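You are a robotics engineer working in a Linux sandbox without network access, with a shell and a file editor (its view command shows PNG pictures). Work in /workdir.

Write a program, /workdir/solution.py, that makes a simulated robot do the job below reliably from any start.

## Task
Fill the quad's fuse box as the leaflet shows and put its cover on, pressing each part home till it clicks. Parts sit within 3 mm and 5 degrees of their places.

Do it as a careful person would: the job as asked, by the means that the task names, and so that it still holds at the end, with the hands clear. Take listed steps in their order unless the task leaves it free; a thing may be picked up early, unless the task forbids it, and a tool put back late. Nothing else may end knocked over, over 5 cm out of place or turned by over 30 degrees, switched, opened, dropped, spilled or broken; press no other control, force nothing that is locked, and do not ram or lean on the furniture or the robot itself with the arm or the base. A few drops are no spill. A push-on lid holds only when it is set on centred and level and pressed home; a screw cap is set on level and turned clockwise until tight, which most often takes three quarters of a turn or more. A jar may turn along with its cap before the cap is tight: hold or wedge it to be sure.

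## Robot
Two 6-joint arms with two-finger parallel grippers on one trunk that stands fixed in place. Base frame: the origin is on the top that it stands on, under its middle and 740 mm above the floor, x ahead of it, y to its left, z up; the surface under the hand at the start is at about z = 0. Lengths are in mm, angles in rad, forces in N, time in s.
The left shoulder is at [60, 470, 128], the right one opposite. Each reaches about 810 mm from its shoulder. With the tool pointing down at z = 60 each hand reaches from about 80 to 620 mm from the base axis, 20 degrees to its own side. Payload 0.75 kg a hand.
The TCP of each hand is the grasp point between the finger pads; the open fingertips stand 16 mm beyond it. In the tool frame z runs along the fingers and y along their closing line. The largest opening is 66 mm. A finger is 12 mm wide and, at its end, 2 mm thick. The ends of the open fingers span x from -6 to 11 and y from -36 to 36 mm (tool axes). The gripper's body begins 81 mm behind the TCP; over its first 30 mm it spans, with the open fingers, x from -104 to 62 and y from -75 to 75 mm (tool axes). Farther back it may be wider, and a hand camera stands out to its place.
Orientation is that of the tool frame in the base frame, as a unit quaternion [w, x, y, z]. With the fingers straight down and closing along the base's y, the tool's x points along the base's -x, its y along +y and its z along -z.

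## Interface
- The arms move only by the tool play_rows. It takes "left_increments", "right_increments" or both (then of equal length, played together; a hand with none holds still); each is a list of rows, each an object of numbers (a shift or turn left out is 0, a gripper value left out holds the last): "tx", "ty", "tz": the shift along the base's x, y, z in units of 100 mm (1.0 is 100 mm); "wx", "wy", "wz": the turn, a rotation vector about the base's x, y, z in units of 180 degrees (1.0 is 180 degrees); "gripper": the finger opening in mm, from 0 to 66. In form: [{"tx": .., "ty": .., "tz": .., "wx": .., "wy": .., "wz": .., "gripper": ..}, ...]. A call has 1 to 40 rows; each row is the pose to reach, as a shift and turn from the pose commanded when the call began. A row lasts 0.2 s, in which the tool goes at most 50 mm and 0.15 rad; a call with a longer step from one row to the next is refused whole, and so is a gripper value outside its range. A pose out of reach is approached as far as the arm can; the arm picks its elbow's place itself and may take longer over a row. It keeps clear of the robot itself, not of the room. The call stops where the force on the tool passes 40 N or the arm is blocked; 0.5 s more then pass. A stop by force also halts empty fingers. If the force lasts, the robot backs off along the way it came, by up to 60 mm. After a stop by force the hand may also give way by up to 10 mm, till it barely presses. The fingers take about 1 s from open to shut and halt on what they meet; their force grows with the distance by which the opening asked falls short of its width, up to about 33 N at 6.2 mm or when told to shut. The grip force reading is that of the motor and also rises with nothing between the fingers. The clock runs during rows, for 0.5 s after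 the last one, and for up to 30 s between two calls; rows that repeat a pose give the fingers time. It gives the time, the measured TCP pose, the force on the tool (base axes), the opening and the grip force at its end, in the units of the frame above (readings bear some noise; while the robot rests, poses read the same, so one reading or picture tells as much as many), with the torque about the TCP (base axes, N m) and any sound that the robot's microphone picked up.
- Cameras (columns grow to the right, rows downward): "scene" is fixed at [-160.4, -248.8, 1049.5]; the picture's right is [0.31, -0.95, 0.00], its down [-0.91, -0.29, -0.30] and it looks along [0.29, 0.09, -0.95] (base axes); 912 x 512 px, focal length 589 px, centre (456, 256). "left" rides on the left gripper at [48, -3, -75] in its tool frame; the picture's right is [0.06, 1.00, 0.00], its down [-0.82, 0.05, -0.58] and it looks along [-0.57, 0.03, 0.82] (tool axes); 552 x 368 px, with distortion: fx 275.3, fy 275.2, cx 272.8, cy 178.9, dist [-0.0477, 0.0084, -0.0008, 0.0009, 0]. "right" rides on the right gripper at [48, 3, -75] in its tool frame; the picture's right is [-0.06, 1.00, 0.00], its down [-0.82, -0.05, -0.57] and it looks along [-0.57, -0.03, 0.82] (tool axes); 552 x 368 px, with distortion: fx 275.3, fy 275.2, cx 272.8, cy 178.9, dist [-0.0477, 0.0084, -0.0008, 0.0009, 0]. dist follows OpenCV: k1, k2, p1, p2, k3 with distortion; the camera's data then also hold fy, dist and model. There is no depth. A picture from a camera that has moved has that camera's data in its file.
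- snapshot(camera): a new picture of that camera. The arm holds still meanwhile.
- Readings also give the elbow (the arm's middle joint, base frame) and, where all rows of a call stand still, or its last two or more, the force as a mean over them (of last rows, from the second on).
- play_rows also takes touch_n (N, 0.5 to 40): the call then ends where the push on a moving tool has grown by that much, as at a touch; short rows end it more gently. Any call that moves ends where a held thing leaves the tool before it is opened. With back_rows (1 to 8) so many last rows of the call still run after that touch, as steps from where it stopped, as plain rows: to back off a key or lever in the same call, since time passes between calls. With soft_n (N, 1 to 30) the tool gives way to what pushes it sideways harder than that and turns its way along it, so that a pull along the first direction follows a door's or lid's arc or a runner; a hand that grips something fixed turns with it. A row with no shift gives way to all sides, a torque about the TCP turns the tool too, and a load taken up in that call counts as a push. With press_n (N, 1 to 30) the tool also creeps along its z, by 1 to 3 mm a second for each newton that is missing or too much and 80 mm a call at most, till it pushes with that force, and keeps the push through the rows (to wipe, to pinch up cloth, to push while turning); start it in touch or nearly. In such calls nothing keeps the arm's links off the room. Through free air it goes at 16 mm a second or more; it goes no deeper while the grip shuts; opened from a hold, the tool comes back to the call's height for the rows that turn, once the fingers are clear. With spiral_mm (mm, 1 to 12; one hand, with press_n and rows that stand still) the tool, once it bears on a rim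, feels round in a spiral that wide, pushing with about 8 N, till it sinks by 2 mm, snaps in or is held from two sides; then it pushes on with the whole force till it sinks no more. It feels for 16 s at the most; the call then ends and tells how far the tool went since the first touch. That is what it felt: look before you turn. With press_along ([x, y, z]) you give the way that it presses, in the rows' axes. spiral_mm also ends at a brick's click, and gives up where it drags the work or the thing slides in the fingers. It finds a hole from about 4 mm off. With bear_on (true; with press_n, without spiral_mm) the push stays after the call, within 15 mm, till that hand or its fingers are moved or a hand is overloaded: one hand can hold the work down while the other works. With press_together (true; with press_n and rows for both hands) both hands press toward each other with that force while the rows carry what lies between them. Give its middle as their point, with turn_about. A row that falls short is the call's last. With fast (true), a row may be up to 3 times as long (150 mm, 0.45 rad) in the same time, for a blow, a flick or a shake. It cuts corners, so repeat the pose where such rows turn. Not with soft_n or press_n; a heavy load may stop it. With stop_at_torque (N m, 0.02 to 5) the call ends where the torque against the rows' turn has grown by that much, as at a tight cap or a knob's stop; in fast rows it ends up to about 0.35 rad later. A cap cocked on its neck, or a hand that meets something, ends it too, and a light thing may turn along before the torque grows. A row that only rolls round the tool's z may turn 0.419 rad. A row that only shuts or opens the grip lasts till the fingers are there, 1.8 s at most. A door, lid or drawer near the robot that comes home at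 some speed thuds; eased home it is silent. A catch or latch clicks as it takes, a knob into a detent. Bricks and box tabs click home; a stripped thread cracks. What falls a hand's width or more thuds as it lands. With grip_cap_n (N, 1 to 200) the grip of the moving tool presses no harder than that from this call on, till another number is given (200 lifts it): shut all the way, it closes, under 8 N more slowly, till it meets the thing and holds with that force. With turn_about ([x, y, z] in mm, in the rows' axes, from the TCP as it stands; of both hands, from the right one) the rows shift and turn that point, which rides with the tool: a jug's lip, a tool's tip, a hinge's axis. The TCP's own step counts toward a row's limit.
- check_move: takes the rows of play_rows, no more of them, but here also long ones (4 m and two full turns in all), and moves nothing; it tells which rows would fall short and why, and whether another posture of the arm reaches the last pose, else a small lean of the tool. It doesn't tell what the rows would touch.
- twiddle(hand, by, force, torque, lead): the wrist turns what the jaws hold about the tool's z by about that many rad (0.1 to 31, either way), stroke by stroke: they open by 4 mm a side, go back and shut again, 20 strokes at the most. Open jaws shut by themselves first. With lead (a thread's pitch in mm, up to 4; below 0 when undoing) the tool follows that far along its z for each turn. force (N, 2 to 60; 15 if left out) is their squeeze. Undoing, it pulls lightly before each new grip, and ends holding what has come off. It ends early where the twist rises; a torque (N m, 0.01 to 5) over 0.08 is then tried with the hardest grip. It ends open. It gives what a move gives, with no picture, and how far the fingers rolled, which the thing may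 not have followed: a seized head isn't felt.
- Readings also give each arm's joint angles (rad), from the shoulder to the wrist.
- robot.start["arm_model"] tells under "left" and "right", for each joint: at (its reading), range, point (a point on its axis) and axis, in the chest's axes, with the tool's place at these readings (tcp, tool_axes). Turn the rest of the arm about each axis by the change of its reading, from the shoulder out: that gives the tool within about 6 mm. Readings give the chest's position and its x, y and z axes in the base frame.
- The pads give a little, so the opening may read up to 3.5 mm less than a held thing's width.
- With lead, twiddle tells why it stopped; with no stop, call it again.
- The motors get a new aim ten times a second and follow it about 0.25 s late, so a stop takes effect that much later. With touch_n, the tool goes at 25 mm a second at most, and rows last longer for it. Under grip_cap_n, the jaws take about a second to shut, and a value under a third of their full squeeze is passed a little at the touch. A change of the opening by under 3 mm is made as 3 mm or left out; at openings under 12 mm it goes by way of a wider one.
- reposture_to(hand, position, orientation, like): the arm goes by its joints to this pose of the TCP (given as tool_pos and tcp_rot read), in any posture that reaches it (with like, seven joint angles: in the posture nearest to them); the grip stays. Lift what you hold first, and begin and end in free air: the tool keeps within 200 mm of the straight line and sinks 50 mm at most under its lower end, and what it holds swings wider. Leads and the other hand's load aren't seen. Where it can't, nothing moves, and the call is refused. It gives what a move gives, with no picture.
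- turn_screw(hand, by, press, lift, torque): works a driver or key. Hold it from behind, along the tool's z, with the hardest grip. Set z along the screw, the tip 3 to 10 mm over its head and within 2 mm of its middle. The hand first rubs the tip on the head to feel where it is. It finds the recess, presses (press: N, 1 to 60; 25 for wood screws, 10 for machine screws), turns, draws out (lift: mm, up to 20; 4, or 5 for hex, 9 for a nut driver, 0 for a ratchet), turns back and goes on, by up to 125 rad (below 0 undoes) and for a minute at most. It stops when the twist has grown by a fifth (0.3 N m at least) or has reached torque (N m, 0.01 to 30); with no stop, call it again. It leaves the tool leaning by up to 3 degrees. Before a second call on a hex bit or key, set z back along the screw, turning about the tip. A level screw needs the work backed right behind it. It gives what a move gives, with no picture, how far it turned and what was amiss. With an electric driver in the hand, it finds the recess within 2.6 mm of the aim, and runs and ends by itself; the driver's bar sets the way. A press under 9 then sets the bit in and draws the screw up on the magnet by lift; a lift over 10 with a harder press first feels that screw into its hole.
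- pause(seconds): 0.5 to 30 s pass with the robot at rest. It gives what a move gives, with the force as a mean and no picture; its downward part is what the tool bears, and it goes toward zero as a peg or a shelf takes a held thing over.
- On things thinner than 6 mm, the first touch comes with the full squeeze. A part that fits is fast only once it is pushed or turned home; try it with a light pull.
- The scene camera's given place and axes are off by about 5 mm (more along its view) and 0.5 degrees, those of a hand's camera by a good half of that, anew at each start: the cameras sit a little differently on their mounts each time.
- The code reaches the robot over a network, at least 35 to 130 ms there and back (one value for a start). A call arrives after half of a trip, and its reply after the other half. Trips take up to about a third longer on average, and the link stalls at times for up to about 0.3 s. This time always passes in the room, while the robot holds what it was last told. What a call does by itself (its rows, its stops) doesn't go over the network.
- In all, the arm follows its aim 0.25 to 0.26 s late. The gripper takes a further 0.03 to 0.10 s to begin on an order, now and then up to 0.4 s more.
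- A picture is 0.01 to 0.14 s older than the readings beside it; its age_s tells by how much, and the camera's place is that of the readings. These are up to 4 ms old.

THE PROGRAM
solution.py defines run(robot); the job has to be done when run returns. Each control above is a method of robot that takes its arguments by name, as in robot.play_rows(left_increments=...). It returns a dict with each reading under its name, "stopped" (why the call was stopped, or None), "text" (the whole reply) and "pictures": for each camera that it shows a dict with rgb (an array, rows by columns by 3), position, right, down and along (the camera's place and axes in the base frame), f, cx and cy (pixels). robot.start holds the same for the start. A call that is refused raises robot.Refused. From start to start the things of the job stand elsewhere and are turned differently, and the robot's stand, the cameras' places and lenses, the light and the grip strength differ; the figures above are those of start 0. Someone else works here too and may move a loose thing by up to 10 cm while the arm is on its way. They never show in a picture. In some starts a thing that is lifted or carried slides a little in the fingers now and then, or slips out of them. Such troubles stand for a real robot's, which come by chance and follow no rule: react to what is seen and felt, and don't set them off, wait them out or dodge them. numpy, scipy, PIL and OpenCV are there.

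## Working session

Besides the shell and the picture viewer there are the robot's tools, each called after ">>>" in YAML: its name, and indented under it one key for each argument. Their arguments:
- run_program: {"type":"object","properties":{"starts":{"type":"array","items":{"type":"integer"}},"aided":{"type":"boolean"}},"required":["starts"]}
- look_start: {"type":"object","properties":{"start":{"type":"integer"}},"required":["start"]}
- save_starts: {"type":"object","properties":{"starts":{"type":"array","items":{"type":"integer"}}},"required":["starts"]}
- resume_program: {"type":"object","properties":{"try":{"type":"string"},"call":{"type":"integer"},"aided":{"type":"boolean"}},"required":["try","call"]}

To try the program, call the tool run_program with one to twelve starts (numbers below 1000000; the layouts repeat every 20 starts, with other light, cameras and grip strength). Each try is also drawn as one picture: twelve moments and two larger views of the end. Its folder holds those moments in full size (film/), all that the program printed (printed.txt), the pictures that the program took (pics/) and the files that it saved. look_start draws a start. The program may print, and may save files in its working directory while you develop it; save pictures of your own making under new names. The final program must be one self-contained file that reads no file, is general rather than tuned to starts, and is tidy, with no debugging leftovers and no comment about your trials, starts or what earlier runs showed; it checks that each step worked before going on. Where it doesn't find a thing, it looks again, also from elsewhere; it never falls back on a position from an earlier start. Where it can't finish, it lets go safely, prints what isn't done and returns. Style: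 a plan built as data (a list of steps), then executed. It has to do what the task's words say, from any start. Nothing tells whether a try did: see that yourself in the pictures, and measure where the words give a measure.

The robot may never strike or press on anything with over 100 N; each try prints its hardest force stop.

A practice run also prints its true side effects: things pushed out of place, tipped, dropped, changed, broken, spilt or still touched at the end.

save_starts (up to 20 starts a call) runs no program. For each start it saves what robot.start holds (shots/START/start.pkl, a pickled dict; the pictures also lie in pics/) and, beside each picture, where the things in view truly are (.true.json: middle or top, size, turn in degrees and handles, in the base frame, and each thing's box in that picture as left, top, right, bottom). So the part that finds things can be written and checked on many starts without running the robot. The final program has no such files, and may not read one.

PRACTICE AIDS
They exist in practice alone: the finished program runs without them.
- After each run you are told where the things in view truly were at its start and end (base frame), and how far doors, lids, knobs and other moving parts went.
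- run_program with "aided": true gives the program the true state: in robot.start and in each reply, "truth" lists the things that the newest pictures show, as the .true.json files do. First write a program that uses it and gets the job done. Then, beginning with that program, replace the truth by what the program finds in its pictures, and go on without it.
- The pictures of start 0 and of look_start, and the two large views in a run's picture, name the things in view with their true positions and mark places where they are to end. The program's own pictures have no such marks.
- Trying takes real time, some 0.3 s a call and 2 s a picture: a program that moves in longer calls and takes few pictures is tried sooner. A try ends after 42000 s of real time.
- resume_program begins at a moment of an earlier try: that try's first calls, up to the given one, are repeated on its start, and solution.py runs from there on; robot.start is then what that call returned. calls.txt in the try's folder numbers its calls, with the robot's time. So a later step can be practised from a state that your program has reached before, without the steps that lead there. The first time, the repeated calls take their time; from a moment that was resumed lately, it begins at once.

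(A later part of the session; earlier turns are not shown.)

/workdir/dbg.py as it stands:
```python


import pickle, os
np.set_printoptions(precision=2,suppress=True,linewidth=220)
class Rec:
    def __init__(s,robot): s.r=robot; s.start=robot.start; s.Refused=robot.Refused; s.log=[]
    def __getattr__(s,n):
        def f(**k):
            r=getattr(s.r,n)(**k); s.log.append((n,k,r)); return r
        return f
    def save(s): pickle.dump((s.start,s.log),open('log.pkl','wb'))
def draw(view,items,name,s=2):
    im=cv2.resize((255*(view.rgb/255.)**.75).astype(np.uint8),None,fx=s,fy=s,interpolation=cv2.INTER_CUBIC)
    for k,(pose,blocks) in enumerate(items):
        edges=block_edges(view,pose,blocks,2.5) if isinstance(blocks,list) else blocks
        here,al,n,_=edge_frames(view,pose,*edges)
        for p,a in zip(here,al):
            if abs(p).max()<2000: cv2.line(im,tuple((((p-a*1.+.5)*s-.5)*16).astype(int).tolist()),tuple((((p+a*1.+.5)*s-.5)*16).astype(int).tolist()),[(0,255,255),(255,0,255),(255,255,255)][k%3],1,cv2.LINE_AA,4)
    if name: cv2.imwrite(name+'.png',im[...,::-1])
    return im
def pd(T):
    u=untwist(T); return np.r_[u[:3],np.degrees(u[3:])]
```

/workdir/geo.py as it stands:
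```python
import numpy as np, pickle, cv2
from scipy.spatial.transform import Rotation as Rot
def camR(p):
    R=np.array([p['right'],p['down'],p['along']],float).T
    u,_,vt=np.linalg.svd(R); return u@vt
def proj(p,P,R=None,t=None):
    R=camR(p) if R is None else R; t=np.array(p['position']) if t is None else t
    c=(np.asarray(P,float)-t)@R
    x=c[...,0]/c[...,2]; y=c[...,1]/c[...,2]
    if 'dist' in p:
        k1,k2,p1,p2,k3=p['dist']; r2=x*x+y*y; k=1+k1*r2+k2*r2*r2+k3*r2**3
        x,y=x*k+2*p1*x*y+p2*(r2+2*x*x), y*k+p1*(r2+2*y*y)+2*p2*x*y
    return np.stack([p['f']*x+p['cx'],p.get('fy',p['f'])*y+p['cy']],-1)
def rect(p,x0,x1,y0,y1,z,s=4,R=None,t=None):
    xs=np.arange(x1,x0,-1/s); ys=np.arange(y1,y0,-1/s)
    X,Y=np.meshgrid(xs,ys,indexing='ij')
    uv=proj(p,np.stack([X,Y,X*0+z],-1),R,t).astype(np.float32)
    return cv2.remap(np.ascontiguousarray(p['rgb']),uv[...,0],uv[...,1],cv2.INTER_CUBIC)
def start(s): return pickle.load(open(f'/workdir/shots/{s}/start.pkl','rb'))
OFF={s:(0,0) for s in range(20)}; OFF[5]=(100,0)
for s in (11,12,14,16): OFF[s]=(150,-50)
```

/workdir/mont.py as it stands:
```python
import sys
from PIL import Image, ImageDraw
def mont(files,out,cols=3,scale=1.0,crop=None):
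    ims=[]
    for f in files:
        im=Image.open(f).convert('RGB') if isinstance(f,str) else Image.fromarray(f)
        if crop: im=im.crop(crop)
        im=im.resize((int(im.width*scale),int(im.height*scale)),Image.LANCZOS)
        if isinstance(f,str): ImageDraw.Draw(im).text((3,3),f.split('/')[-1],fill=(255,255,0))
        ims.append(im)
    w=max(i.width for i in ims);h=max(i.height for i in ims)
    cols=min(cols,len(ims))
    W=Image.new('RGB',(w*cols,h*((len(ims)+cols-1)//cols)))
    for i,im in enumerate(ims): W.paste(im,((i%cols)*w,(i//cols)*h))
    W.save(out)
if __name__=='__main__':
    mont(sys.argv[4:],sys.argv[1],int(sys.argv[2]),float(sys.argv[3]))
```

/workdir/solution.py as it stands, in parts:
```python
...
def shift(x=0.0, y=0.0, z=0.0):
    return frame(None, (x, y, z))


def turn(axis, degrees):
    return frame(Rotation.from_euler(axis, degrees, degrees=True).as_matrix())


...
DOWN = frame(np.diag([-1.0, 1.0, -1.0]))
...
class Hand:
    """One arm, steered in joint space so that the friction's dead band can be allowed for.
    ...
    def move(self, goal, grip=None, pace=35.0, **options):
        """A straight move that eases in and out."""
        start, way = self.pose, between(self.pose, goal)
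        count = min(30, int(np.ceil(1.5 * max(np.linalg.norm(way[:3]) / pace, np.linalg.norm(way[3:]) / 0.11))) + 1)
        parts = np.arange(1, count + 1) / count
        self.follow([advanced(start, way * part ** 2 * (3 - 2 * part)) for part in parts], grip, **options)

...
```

View /workdir/v/a.png

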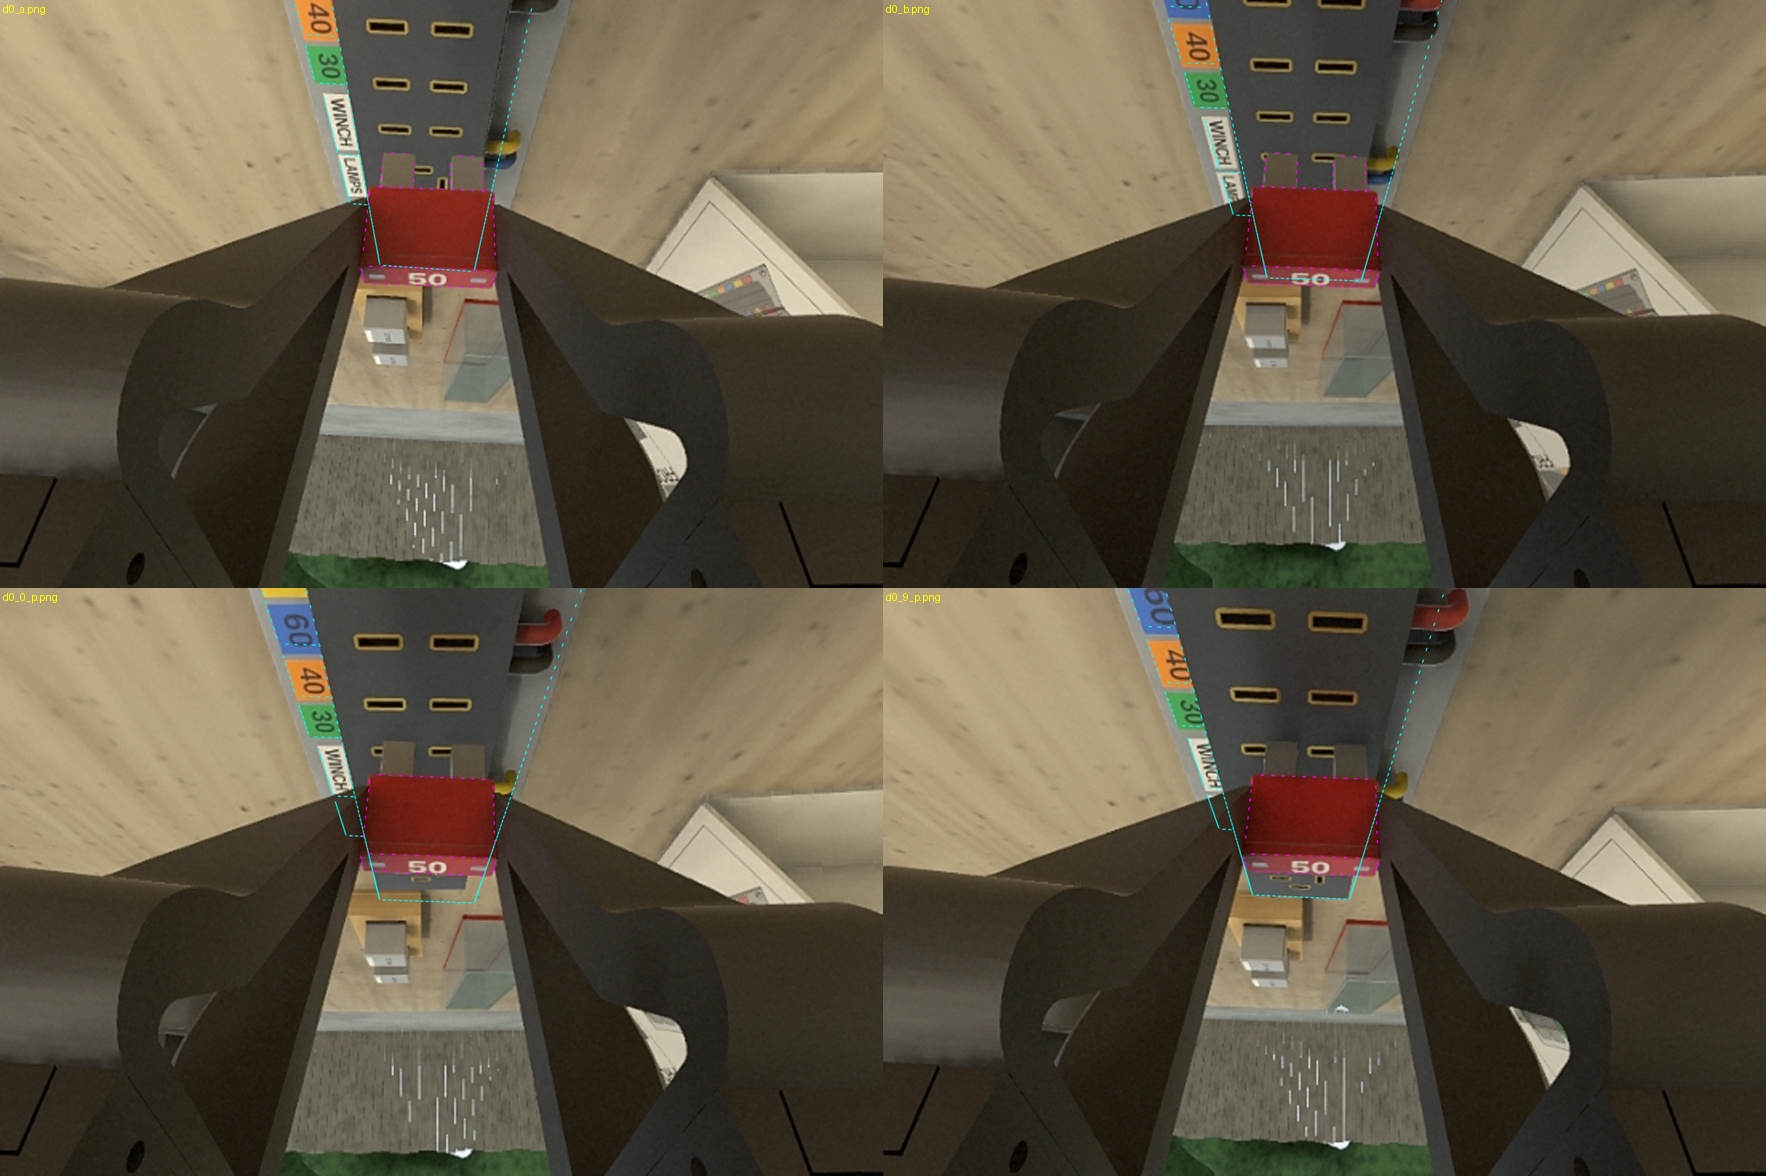

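```bash
cd /workdir && cat > p5.py <<'EOF'
def run(robot):
    robot=Rec(robot)
    try: job(robot)
    finally: robot.save()
def job(robot):
    T={t['name']:t for t in robot.start['truth']}
    o=np.array([0.,0,0])
    for n,p in (('blue maxi fuse',[128,260,23]),('orange maxi fuse',[128,60,23]),('green maxi fuse',[128,220,23])):
        if n in T: o=np.array(T[n]['centre'])-p
    L,R=Hand(robot,'left'),Hand(robot,'right')
    R.move(shift(250,-400,320)@DOWN); L.move(shift(250,400,320)@DOWN)
    robot.snapshot(camera='scene')
    lean=15 if o[0]<50 else 30
    GL=turn('x',-lean)@turn('z',-90)@DOWN; GR=turn('z',90)@DOWN
    def go(h,p,G,g=None):
        h.move(shift(*p)@G,g); h.move(shift(*p)@G); robot.snapshot(camera=h.side)
    go(L,(220,250,330),turn('x',15)@turn('z',-90)@DOWN)
    go(L,(220,50,330),turn('x',0)@turn('z',-90)@DOWN)
    go(L,o+(128,100,170),GL); go(L,o+(128,140,100),GL,44)
    go(L,o+(128,-100,170),GL); go(L,o+(128,-65,95),GL,28)
    go(L,(250,400,320),GL,66)
    go(R,(220,-250,330),turn('x',-15)@GR)
    r=robot.snapshot(camera='right'); T.update({t['name']:t for t in r.get('truth',[])})
    go(R,o+(128,-100,170),GR); go(R,o+(128,-146,95),GR)
    go(R,o+(103,-290,170),GR); go(R,o+(103,-300,95),GR)
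    if 'clear fuse cover' in T:
        c=T['clear fuse cover']; yaw=(c['yaw']+180)%180-90
        for z in (200,110):
            go(R,(c['centre'][0],c['centre'][1],z),turn('z',yaw)@GR)
        go(R,(c['centre'][0],c['centre'][1],200),turn('z',yaw)@GR)
EOF
cat src/[a-d]_*.py dbg.py p5.py > solution.py
```

```text
(no output)
```

>>> run_program:
  starts: [1,2,3,4,5,6,7,8,9,11,14,16]
  aided: true

```text
start 1: the program ran to its end; ended at 68 s after 49 calls; force stops 0; side effects: none; picture: runs/006_start1/film.png
truly, at the start (base frame, mm): yellow maxi fuse middle [128.0, 100.0, 23.0], turned -90.0 degrees; green maxi fuse middle [128.0, 220.0, 23.0], turned -90.0 degrees; red maxi fuse middle [128.0, 140.0, 23.0], turned -90.0 degrees; blue maxi fuse middle [128.0, 260.0, 23.0], turned -90.0 degrees; cube relay middle [103.0, -281.0, 26.0], turned -90.0 degrees; cube relay middle [103.0, -339.0, 26.0], turned -90.0 degrees; clear fuse cover middle [215.0, -375.0, 23.0], turned -84.0 degrees; fuse box leaflet middle [383.0, -355.0, 133.0], turned -84.0 degrees; white maxi fuse middle [128.0, 180.0, 23.0], turned -90.0 degrees; flashlight middle [438.0, 485.0, 22.0], turned -35.0 degrees
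truly, at the end (base frame, mm): yellow maxi fuse middle [128.0, 100.0, 23.0], turned -90.0 degrees; green maxi fuse middle [128.0, 220.0, 23.0], turned -90.0 degrees; orange maxi fuse middle [128.0, 60.0, 23.0], turned -90.0 degrees; red maxi fuse middle [128.0, 140.0, 23.0], turned -90.0 degrees; blue maxi fuse middle [128.0, 260.0, 23.0], turned -90.0 degrees; cube relay middle [103.0, -281.0, 26.0], turned -90.0 degrees; cube relay middle [103.0, -339.0, 26.0], turned -90.0 degrees; clear fuse cover middle [215.0, -375.0, 23.0], turned -84.0 degrees; fuse box leaflet middle [383.0, -355.0, 133.0], turned -84.0 degrees; flashlight middle [438.0, 485.0, 22.0], turned -35.0 degrees; white maxi fuse middle [128.0, 180.0, 23.0], turned -90.0 degrees

start 2: the program ran to its end; ended at 65 s after 49 calls; force stops 0; side effects: none; picture: runs/006_start2/film.png
truly, at the start (base frame, mm): yellow maxi fuse middle [128.0, 100.0, 23.0], turned -90.0 degrees; green maxi fuse middle [128.0, 220.0, 23.0], turned -90.0 degrees; orange maxi fuse middle [128.0, 60.0, 23.0], turned -90.0 degrees; red maxi fuse middle [128.0, 140.0, 23.0], turned -90.0 degrees; blue maxi fuse middle [128.0, 260.0, 23.0], turned -90.0 degrees; cube relay middle [103.0, -281.0, 26.0], turned -90.0 degrees; cube relay middle [103.0, -339.0, 26.0], turned -90.0 degrees; clear fuse cover middle [212.0, -307.0, 23.0], turned -95.0 degrees; fuse box leaflet middle [412.0, -336.0, 133.0], turned -76.0 degrees; white maxi fuse middle [128.0, 180.0, 23.0], turned -90.0 degrees; flashlight middle [438.0, 485.0, 22.0], turned -35.0 degrees
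truly, at the end (base frame, mm): yellow maxi fuse middle [128.0, 100.0, 23.0], turned -90.0 degrees; green maxi fuse middle [128.0, 220.0, 23.0], turned -90.0 degrees; orange maxi fuse middle [128.0, 60.0, 23.0], turned -90.0 degrees; red maxi fuse middle [128.0, 140.0, 23.0], turned -90.0 degrees; blue maxi fuse middle [128.0, 260.0, 23.0], turned -90.0 degrees; cube relay middle [103.0, -281.0, 26.0], turned -90.0 degrees; cube relay middle [103.0, -339.0, 26.0], turned -90.0 degrees; clear fuse cover middle [212.0, -307.0, 23.0], turned -95.0 degrees; fuse box leaflet middle [412.0, -336.0, 133.0], turned -76.0 degrees; flashlight middle [438.0, 485.0, 22.0], turned -35.0 degrees; white maxi fuse middle [128.0, 180.0, 23.0], turned -90.0 degrees

start 3: the program ran to its end; ended at 64 s after 49 calls; force stops 0; side effects: none; picture: runs/006_start3/film.png
truly, at the start (base frame, mm): yellow maxi fuse middle [128.0, 100.0, 23.0], turned -90.0 degrees; green maxi fuse middle [128.0, 220.0, 23.0], turned -90.0 degrees; orange maxi fuse middle [128.0, 60.0, 23.0], turned -90.0 degrees; red maxi fuse middle [128.0, 140.0, 23.0], turned -90.0 degrees; blue maxi fuse middle [128.0, 260.0, 23.0], turned -90.0 degrees; cube relay middle [103.0, -281.0, 26.0], turned -90.0 degrees; cube relay middle [103.0, -339.0, 26.0], turned -90.0 degrees; clear fuse cover middle [197.0, -316.0, 23.0], turned -91.0 degrees; fuse box leaflet middle [404.0, -342.0, 133.0], turned -82.0 degrees; white maxi fuse middle [128.0, 180.0, 23.0], turned -90.0 degrees; flashlight middle [438.0, 485.0, 22.0], turned -35.0 degrees
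truly, at the end (base frame, mm): yellow maxi fuse middle [128.0, 100.0, 23.0], turned -90.0 degrees; green maxi fuse middle [128.0, 220.0, 23.0], turned -90.0 degrees; orange maxi fuse middle [128.0, 60.0, 23.0], turned -90.0 degrees; red maxi fuse middle [128.0, 140.0, 23.0], turned -90.0 degrees; blue maxi fuse middle [128.0, 260.0, 23.0], turned -90.0 degrees; cube relay middle [103.0, -281.0, 26.0], turned -90.0 degrees; cube relay middle [103.0, -339.0, 26.0], turned -90.0 degrees; clear fuse cover middle [197.0, -316.0, 23.0], turned -91.0 degrees; fuse box leaflet middle [404.0, -342.0, 133.0], turned -82.0 degrees; flashlight middle [438.0, 485.0, 22.0], turned -35.0 degrees; white maxi fuse middle [128.0, 180.0, 23.0], turned -90.0 degrees

start 4: the program ran to its end; ended at 64 s after 49 calls; force stops 0; side effects: none; picture: runs/006_start4/film.png
truly, at the start (base frame, mm): yellow maxi fuse middle [128.0, 100.0, 23.0], turned -90.0 degrees; green maxi fuse middle [128.0, 220.0, 23.0], turned -90.0 degrees; orange maxi fuse middle [128.0, 60.0, 23.0], turned -90.0 degrees; red maxi fuse middle [128.0, 140.0, 23.0], turned -90.0 degrees; blue maxi fuse middle [128.0, 260.0, 23.0], turned -90.0 degrees; cube relay middle [103.0, -281.0, 26.0], turned -90.0 degrees; cube relay middle [103.0, -339.0, 26.0], turned -90.0 degrees; clear fuse cover middle [209.0, -307.0, 23.0], turned -77.0 degrees; fuse box leaflet middle [423.0, -333.0, 133.0], turned -78.0 degrees; white maxi fuse middle [128.0, 180.0, 23.0], turned -90.0 degrees; flashlight middle [438.0, 485.0, 22.0], turned -35.0 degrees
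truly, at the end (base frame, mm): yellow maxi fuse middle [128.0, 100.0, 23.0], turned -90.0 degrees; green maxi fuse middle [128.0, 220.0, 23.0], turned -90.0 degrees; orange maxi fuse middle [128.0, 60.0, 23.0], turned -90.0 degrees; red maxi fuse middle [128.0, 140.0, 23.0], turned -90.0 degrees; blue maxi fuse middle [128.0, 260.0, 23.0], turned -90.0 degrees; cube relay middle [103.0, -281.0, 26.0], turned -90.0 degrees; cube relay middle [103.0, -339.0, 26.0], turned -90.0 degrees; clear fuse cover middle [209.0, -307.0, 23.0], turned -77.0 degrees; fuse box leaflet middle [423.0, -333.0, 133.0], turned -78.0 degrees; flashlight middle [438.0, 485.0, 22.0], turned -35.0 degrees; white maxi fuse middle [128.0, 180.0, 23.0], turned -90.0 degrees

start 5: the program ran to its end; ended at 62 s after 49 calls; force stops 0; side effects: none; picture: runs/006_start5/film.png
truly, at the start (base frame, mm): yellow maxi fuse middle [228.0, 100.0, 23.0], turned -90.0 degrees; green maxi fuse middle [228.0, 220.0, 23.0], turned -90.0 degrees; orange maxi fuse middle [228.0, 60.0, 23.0], turned -90.0 degrees; red maxi fuse middle [228.0, 140.0, 23.0], turned -90.0 degrees; blue maxi fuse middle [228.0, 260.0, 23.0], turned -90.0 degrees; cube relay middle [203.0, -281.0, 26.0], turned -90.0 degrees; cube relay middle [203.0, -339.0, 26.0], turned -90.0 degrees; clear fuse cover middle [274.0, -357.0, 23.0], turned -98.0 degrees; white maxi fuse middle [228.0, 180.0, 23.0], turned -90.0 degrees; fuse box leaflet middle [502.0, -354.0, 133.0], turned -79.0 degrees
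truly, at the end (base frame, mm): yellow maxi fuse middle [228.0, 100.0, 23.0], turned -90.0 degrees; green maxi fuse middle [228.0, 220.0, 23.0], turned -90.0 degrees; orange maxi fuse middle [228.0, 60.0, 23.0], turned -90.0 degrees; red maxi fuse middle [228.0, 140.0, 23.0], turned -90.0 degrees; blue maxi fuse middle [228.0, 260.0, 23.0], turned -90.0 degrees; cube relay middle [203.0, -281.0, 26.0], turned -90.0 degrees; cube relay middle [203.0, -339.0, 26.0], turned -90.0 degrees; clear fuse cover middle [274.0, -357.0, 23.0], turned -98.0 degrees; fuse box leaflet middle [502.0, -354.0, 133.0], turned -79.0 degrees; white maxi fuse middle [228.0, 180.0, 23.0], turned -90.0 degrees; flashlight middle [538.0, 485.0, 22.0], turned -35.0 degrees

start 6: the program ran to its end; ended at 62 s after 49 calls; force stops 0; side effects: none; picture: runs/006_start6/film.png
truly, at the start (base frame, mm): yellow maxi fuse middle [128.0, 100.0, 23.0], turned -90.0 degrees; green maxi fuse middle [128.0, 220.0, 23.0], turned -90.0 degrees; orange maxi fuse middle [128.0, 60.0, 23.0], turned -90.0 degrees; red maxi fuse middle [128.0, 140.0, 23.0], turned -90.0 degrees; blue maxi fuse middle [128.0, 260.0, 23.0], turned -90.0 degrees; cube relay middle [103.0, -281.0, 26.0], turned -90.0 degrees; cube relay middle [103.0, -339.0, 26.0], turned -90.0 degrees; clear fuse cover middle [198.0, -269.0, 23.0], turned -105.0 degrees; fuse box leaflet middle [377.0, -332.0, 133.0], turned -87.0 degrees; white maxi fuse middle [128.0, 180.0, 23.0], turned -90.0 degrees; flashlight middle [438.0, 485.0, 22.0], turned -35.0 degrees
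truly, at the end (base frame, mm): yellow maxi fuse middle [128.0, 100.0, 23.0], turned -90.0 degrees; green maxi fuse middle [128.0, 220.0, 23.0], turned -90.0 degrees; orange maxi fuse middle [128.0, 60.0, 23.0], turned -90.0 degrees; red maxi fuse middle [128.0, 140.0, 23.0], turned -90.0 degrees; blue maxi fuse middle [128.0, 260.0, 23.0], turned -90.0 degrees; cube relay middle [103.0, -281.0, 26.0], turned -90.0 degrees; cube relay middle [103.0, -339.0, 26.0], turned -90.0 degrees; clear fuse cover middle [198.0, -269.0, 23.0], turned -105.0 degrees; fuse box leaflet middle [377.0, -332.0, 133.0], turned -87.0 degrees; flashlight middle [438.0, 485.0, 22.0], turned -35.0 degrees; white maxi fuse middle [128.0, 180.0, 23.0], turned -90.0 degrees

start 7: the program ran to its end; ended at 64 s after 49 calls; force stops 0; side effects: none; picture: runs/006_start7/film.png
truly, at the start (base frame, mm): yellow maxi fuse middle [128.0, 100.0, 23.0], turned -90.0 degrees; green maxi fuse middle [128.0, 220.0, 23.0], turned -90.0 degrees; orange maxi fuse middle [128.0, 60.0, 23.0], turned -90.0 degrees; red maxi fuse middle [128.0, 140.0, 23.0], turned -90.0 degrees; blue maxi fuse middle [128.0, 260.0, 23.0], turned -90.0 degrees; cube relay middle [103.0, -281.0, 26.0], turned -90.0 degrees; cube relay middle [103.0, -339.0, 26.0], turned -90.0 degrees; clear fuse cover middle [212.0, -279.0, 23.0], turned -100.0 degrees; fuse box leaflet middle [373.0, -312.0, 133.0], turned -91.0 degrees; white maxi fuse middle [128.0, 180.0, 23.0], turned -90.0 degrees; flashlight middle [438.0, 485.0, 22.0], turned -35.0 degrees
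truly, at the end (base frame, mm): yellow maxi fuse middle [128.0, 100.0, 23.0], turned -90.0 degrees; green maxi fuse middle [128.0, 220.0, 23.0], turned -90.0 degrees; orange maxi fuse middle [128.0, 60.0, 23.0], turned -90.0 degrees; red maxi fuse middle [128.0, 140.0, 23.0], turned -90.0 degrees; blue maxi fuse middle [128.0, 260.0, 23.0], turned -90.0 degrees; cube relay middle [103.0, -281.0, 26.0], turned -90.0 degrees; cube relay middle [103.0, -339.0, 26.0], turned -90.0 degrees; clear fuse cover middle [212.0, -279.0, 23.0], turned -100.0 degrees; fuse box leaflet middle [373.0, -312.0, 133.0], turned -91.0 degrees; flashlight middle [438.0, 485.0, 22.0], turned -35.0 degrees; white maxi fuse middle [128.0, 180.0, 23.0], turned -90.0 degrees

start 8: the program ran to its end; ended at 64 s after 49 calls; force stops 0; side effects: none; picture: runs/006_start8/film.png
truly, at the start (base frame, mm): yellow maxi fuse middle [128.0, 100.0, 23.0], turned -90.0 degrees; green maxi fuse middle [128.0, 220.0, 23.0], turned -90.0 degrees; orange maxi fuse middle [128.0, 60.0, 23.0], turned -90.0 degrees; red maxi fuse middle [128.0, 140.0, 23.0], turned -90.0 degrees; blue maxi fuse middle [128.0, 260.0, 23.0], turned -90.0 degrees; cube relay middle [103.0, -281.0, 26.0], turned -90.0 degrees; cube relay middle [103.0, -339.0, 26.0], turned -90.0 degrees; clear fuse cover middle [248.0, -317.0, 23.0], turned -104.0 degrees; fuse box leaflet middle [420.0, -343.0, 133.0], turned -91.0 degrees; white maxi fuse middle [128.0, 180.0, 23.0], turned -90.0 degrees; flashlight middle [438.0, 485.0, 22.0], turned -35.0 degrees
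truly, at the end (base frame, mm): yellow maxi fuse middle [128.0, 100.0, 23.0], turned -90.0 degrees; green maxi fuse middle [128.0, 220.0, 23.0], turned -90.0 degrees; orange maxi fuse middle [128.0, 60.0, 23.0], turned -90.0 degrees; red maxi fuse middle [128.0, 140.0, 23.0], turned -90.0 degrees; blue maxi fuse middle [128.0, 260.0, 23.0], turned -90.0 degrees; cube relay middle [103.0, -281.0, 26.0], turned -90.0 degrees; cube relay middle [103.0, -339.0, 26.0], turned -90.0 degrees; clear fuse cover middle [248.0, -317.0, 23.0], turned -104.0 degrees; fuse box leaflet middle [420.0, -343.0, 133.0], turned -91.0 degrees; flashlight middle [438.0, 485.0, 22.0], turned -35.0 degrees; white maxi fuse middle [128.0, 180.0, 23.0], turned -90.0 degrees

start 9: the program ran to its end; ended at 65 s after 49 calls; force stops 0; side effects: none; picture: runs/006_start9/film.png
truly, at the start (base frame, mm): yellow maxi fuse middle [128.0, 100.0, 23.0], turned -90.0 degrees; green maxi fuse middle [128.0, 220.0, 23.0], turned -90.0 degrees; orange maxi fuse middle [128.0, 60.0, 23.0], turned -90.0 degrees; red maxi fuse middle [128.0, 140.0, 23.0], turned -90.0 degrees; blue maxi fuse middle [128.0, 260.0, 23.0], turned -90.0 degrees; cube relay middle [103.0, -281.0, 26.0], turned -90.0 degrees; cube relay middle [103.0, -339.0, 26.0], turned -90.0 degrees; clear fuse cover middle [238.0, -344.0, 23.0], turned -110.0 degrees; fuse box leaflet middle [440.0, -320.0, 133.0], turned -85.0 degrees; white maxi fuse middle [128.0, 180.0, 23.0], turned -90.0 degrees; flashlight middle [438.0, 485.0, 22.0], turned -35.0 degrees
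truly, at the end (base frame, mm): yellow maxi fuse middle [128.0, 100.0, 23.0], turned -90.0 degrees; green maxi fuse middle [128.0, 220.0, 23.0], turned -90.0 degrees; orange maxi fuse middle [128.0, 60.0, 23.0], turned -90.0 degrees; red maxi fuse middle [128.0, 140.0, 23.0], turned -90.0 degrees; blue maxi fuse middle [128.0, 260.0, 23.0], turned -90.0 degrees; cube relay middle [103.0, -281.0, 26.0], turned -90.0 degrees; cube relay middle [103.0, -339.0, 26.0], turned -90.0 degrees; clear fuse cover middle [238.0, -344.0, 23.0], turned -110.0 degrees; fuse box leaflet middle [440.0, -320.0, 133.0], turned -85.0 degrees; flashlight middle [438.0, 485.0, 22.0], turned -35.0 degrees; white maxi fuse middle [128.0, 180.0, 23.0], turned -90.0 degrees

start 11: the program ran to its end; ended at 68 s after 49 calls; force stops 0; side effects: none; picture: runs/006_start11/film.png
truly, at the start (base frame, mm): yellow maxi fuse middle [278.0, 50.0, 23.0], turned -90.0 degrees; green maxi fuse middle [278.0, 170.0, 23.0], turned -90.0 degrees; orange maxi fuse middle [278.0, 10.0, 23.0], turned -90.0 degrees; red maxi fuse middle [278.0, 90.0, 23.0], turned -90.0 degrees; blue maxi fuse middle [278.0, 210.0, 23.0], turned -90.0 degrees; cube relay middle [253.0, -331.0, 26.0], turned -90.0 degrees; cube relay middle [253.0, -389.0, 26.0], turned -90.0 degrees; clear fuse cover middle [335.0, -393.0, 23.0], turned -84.0 degrees; white maxi fuse middle [278.0, 130.0, 23.0], turned -90.0 degrees; fuse box leaflet middle [559.0, -379.0, 133.0], turned -106.0 degrees
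truly, at the end (base frame, mm): yellow maxi fuse middle [278.0, 50.0, 23.0], turned -90.0 degrees; green maxi fuse middle [278.0, 170.0, 23.0], turned -90.0 degrees; orange maxi fuse middle [278.0, 10.0, 23.0], turned -90.0 degrees; red maxi fuse middle [278.0, 90.0, 23.0], turned -90.0 degrees; blue maxi fuse middle [278.0, 210.0, 23.0], turned -90.0 degrees; cube relay middle [253.0, -331.0, 26.0], turned -90.0 degrees; cube relay middle [253.0, -389.0, 26.0], turned -90.0 degrees; clear fuse cover middle [335.0, -393.0, 23.0], turned -84.0 degrees; fuse box leaflet middle [559.0, -379.0, 133.0], turned -106.0 degrees; white maxi fuse middle [278.0, 130.0, 23.0], turned -90.0 degrees

start 14: the program ran to its end; ended at 63 s after 49 calls; force stops 0; side effects: none; picture: runs/006_start14/film.png
truly, at the start (base frame, mm): yellow maxi fuse middle [278.0, 50.0, 23.0], turned -90.0 degrees; green maxi fuse middle [278.0, 170.0, 23.0], turned -90.0 degrees; orange maxi fuse middle [278.0, 10.0, 23.0], turned -90.0 degrees; red maxi fuse middle [278.0, 90.0, 23.0], turned -90.0 degrees; blue maxi fuse middle [278.0, 210.0, 23.0], turned -90.0 degrees; cube relay middle [253.0, -331.0, 26.0], turned -90.0 degrees; cube relay middle [253.0, -389.0, 26.0], turned -90.0 degrees; clear fuse cover middle [323.0, -429.0, 23.0], turned -89.0 degrees; white maxi fuse middle [278.0, 130.0, 23.0], turned -90.0 degrees; fuse box leaflet middle [542.0, -398.0, 133.0], turned -88.0 degrees
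truly, at the end (base frame, mm): yellow maxi fuse middle [278.0, 50.0, 23.0], turned -90.0 degrees; green maxi fuse middle [278.0, 170.0, 23.0], turned -90.0 degrees; orange maxi fuse middle [278.0, 10.0, 23.0], turned -90.0 degrees; red maxi fuse middle [278.0, 90.0, 23.0], turned -90.0 degrees; blue maxi fuse middle [278.0, 210.0, 23.0], turned -90.0 degrees; cube relay middle [253.0, -331.0, 26.0], turned -90.0 degrees; cube relay middle [253.0, -389.0, 26.0], turned -90.0 degrees; clear fuse cover middle [323.0, -429.0, 23.0], turned -89.0 degrees; fuse box leaflet middle [542.0, -398.0, 133.0], turned -88.0 degrees; white maxi fuse middle [278.0, 130.0, 23.0], turned -90.0 degrees

start 16: the program ran to its end; ended at 64 s after 49 calls; force stops 0; side effects: none; picture: runs/006_start16/film.png
truly, at the start (base frame, mm): yellow maxi fuse middle [278.0, 50.0, 23.0], turned -90.0 degrees; green maxi fuse middle [278.0, 170.0, 23.0], turned -90.0 degrees; orange maxi fuse middle [278.0, 10.0, 23.0], turned -90.0 degrees; red maxi fuse middle [278.0, 90.0, 23.0], turned -90.0 degrees; blue maxi fuse middle [278.0, 210.0, 23.0], turned -90.0 degrees; cube relay middle [253.0, -331.0, 26.0], turned -90.0 degrees; cube relay middle [253.0, -389.0, 26.0], turned -90.0 degrees; clear fuse cover middle [318.0, -385.0, 23.0], turned -93.0 degrees; white maxi fuse middle [278.0, 130.0, 23.0], turned -90.0 degrees; fuse box leaflet middle [515.0, -390.0, 133.0], turned -85.0 degrees
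truly, at the end (base frame, mm): yellow maxi fuse middle [278.0, 50.0, 23.0], turned -90.0 degrees; green maxi fuse middle [278.0, 170.0, 23.0], turned -90.0 degrees; orange maxi fuse middle [278.0, 10.0, 23.0], turned -90.0 degrees; red maxi fuse middle [278.0, 90.0, 23.0], turned -90.0 degrees; blue maxi fuse middle [278.0, 210.0, 23.0], turned -90.0 degrees; cube relay middle [253.0, -331.0, 26.0], turned -90.0 degrees; cube relay middle [253.0, -389.0, 26.0], turned -90.0 degrees; clear fuse cover middle [318.0, -385.0, 23.0], turned -93.0 degrees; fuse box leaflet middle [515.0, -390.0, 133.0], turned -85.0 degrees; white maxi fuse middle [278.0, 130.0, 23.0], turned -90.0 degrees
```

```bash
cd /workdir; python3 mont.py v/a.png 4 0.85 $(ls runs/006_start2/pics/0[0-9][0-9]_*.png | grep -v /000_ | grep -v scene); python3 mont.py v/b.png 4 0.85 $(ls runs/006_start14/pics/0[0-9][0-9]_*.png | grep -v /000_ | grep -v scene)
```

```text
(no output)
```

View /workdir/v/a.png

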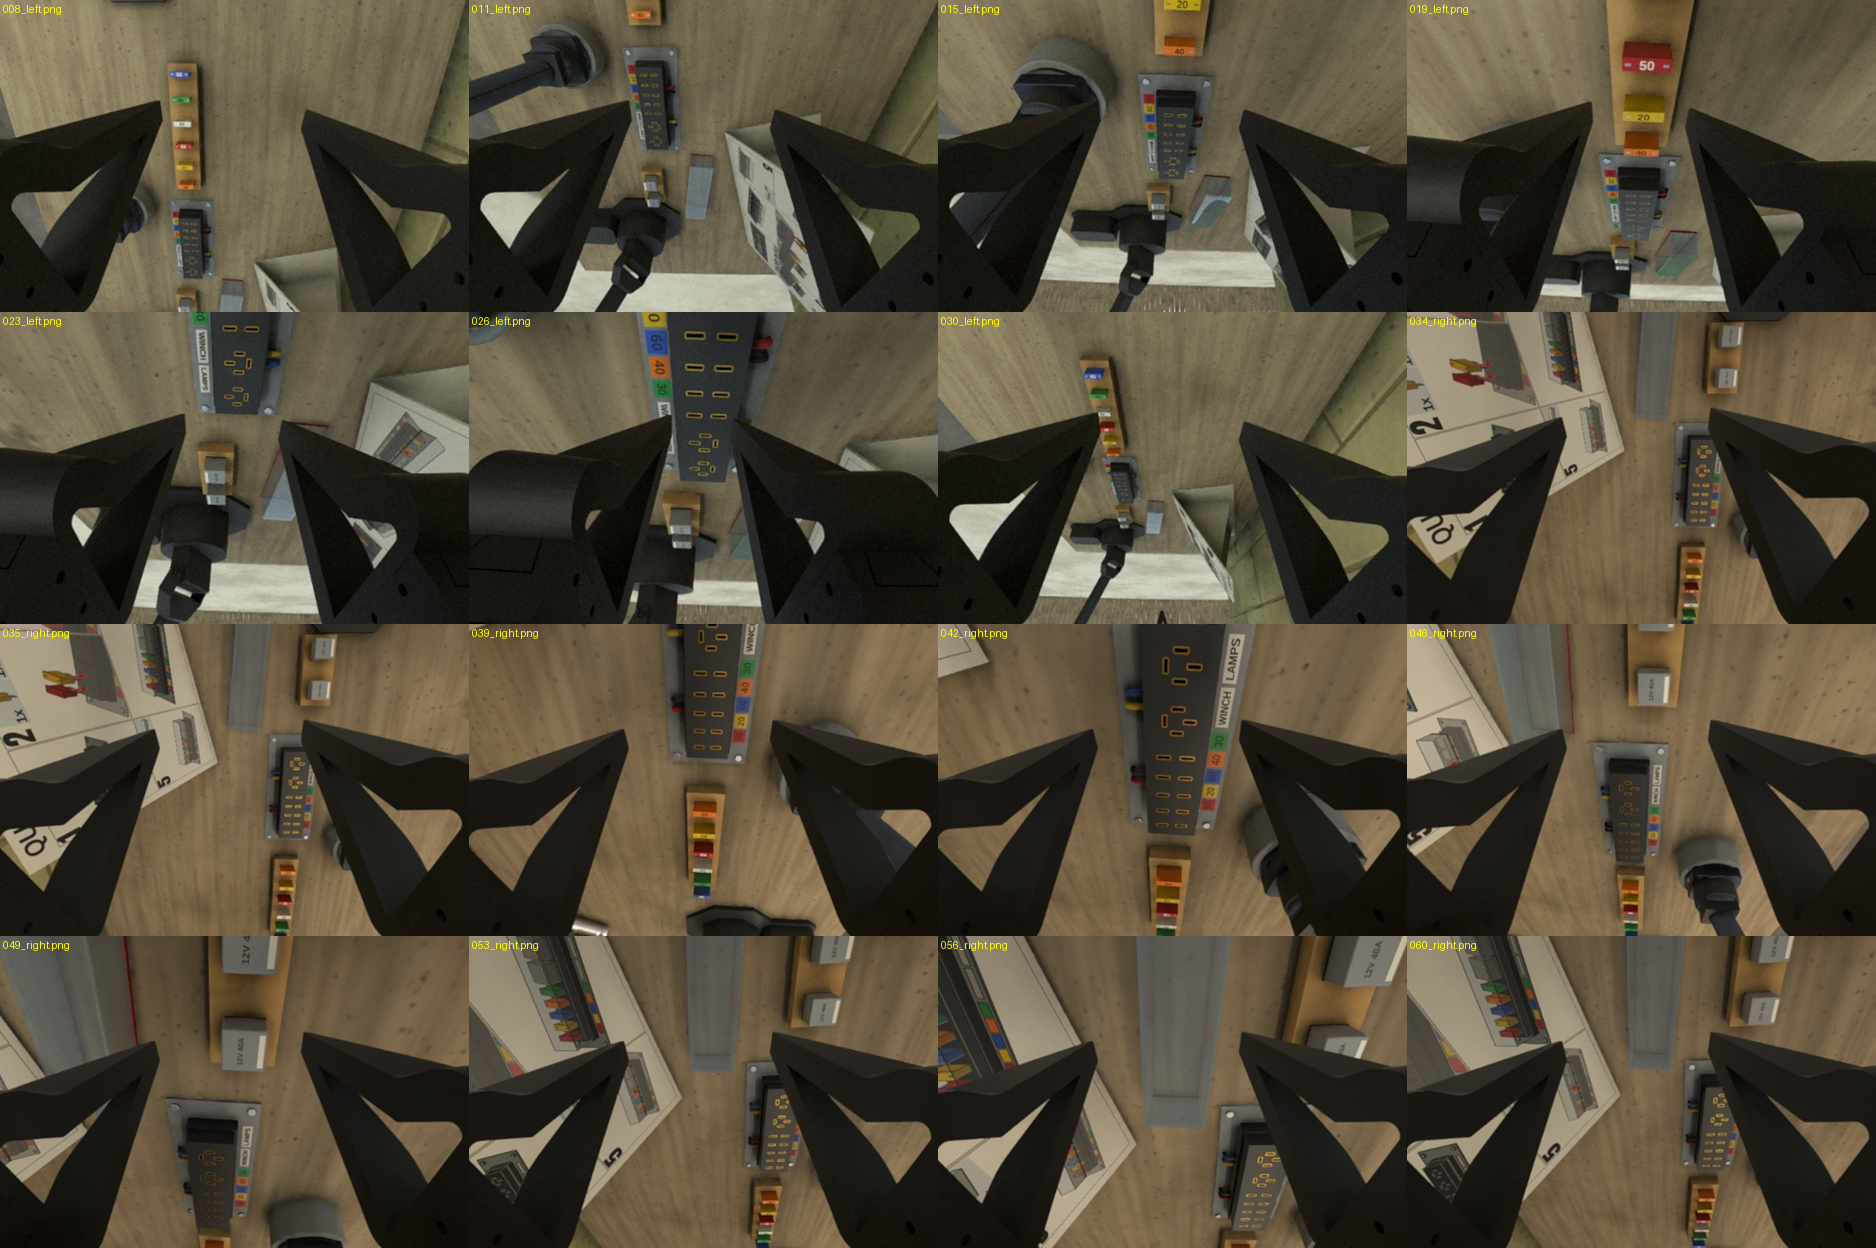

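```bash
cd /workdir && python3 mont.py v/a.png 3 0.68 $(for s in 1 2 3 4 5 6 7 8 9 11 14 16; do ls runs/006_start$s/pics/*scene.png | grep -v /000_; done)
```

```text
(no output)
```

View /workdir/v/a.png

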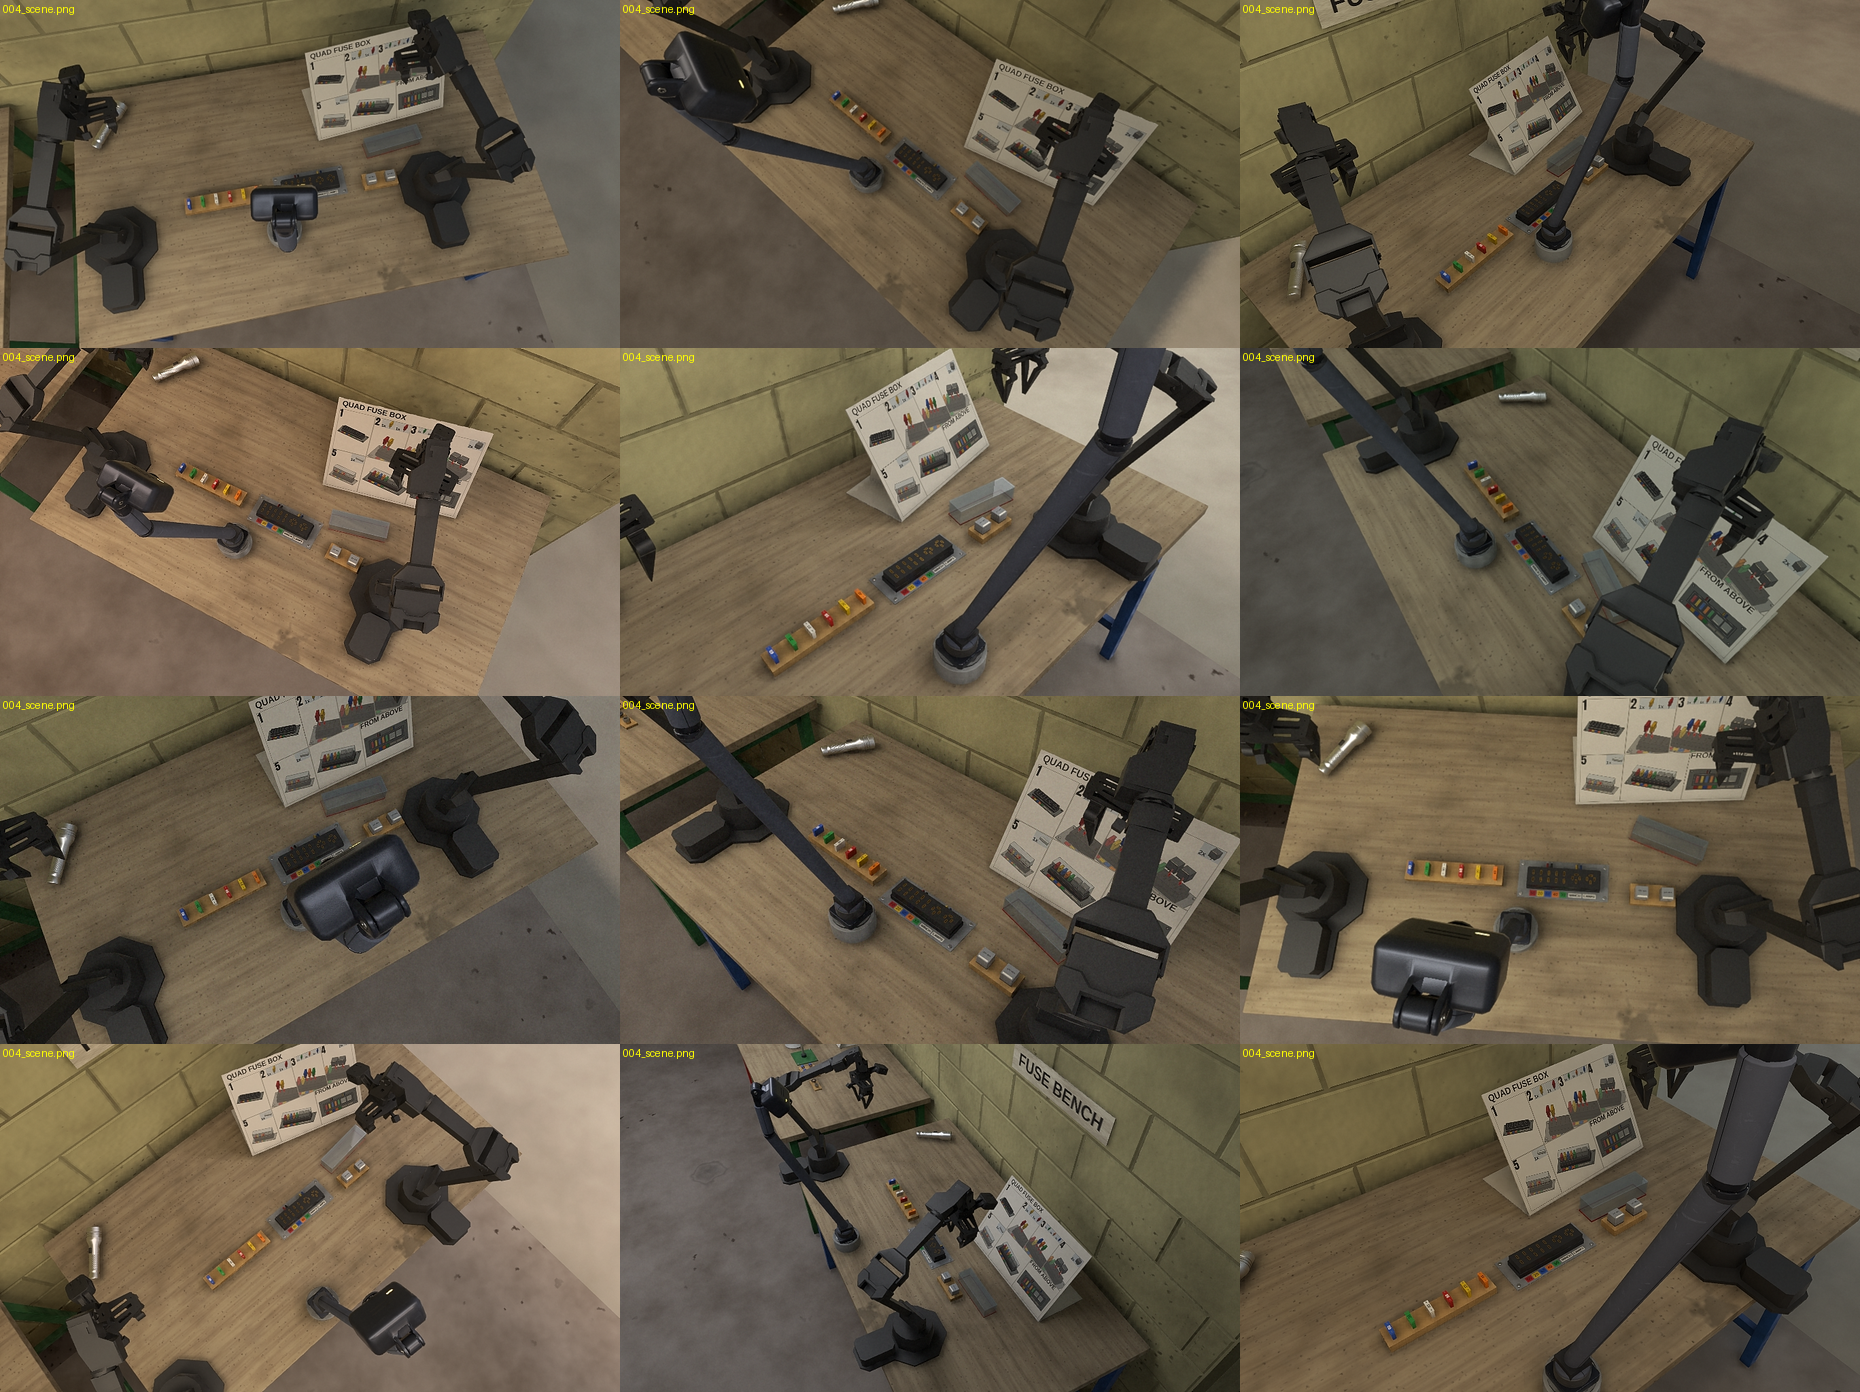

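```bash
cd /workdir && cat > col.py <<'EOF'
import sys,pickle,glob
exec(open('src/a_core.py').read()); exec(open('src/b_edges.py').read()); exec(open('src/c_shapes.py').read())
from geo import OFF
from mont import mont
from PIL import Image
ims=[]
for s in (2,4,7,14):
    for n in ('026_left','019_left','049_right','056_right'):
        ims.append(f'runs/006_start{s}/pics/{n}.png')
mont(ims,'v/a.png',4,1.6,(130,0,420,250))
EOF
python3 col.py
```

```text
Traceback (most recent call last):
  File "/workdir/col.py", line 10, in <module>
    mont(ims,'v/a.png',4,1.6,(130,0,420,250))
    ~~~~^^^^^^^^^^^^^^^^^^^^^^^^^^^^^^^^^^^^^
  File "/workdir/mont.py", line 6, in mont
    im=Image.open(f).convert('RGB') if isinstance(f,str) else Image.fromarray(f)
       ~~~~~~~~~~^^^
FileNotFoundError: [Errno 2] No such file or directory: 'runs/006_start4/pics/026_left.png'
```

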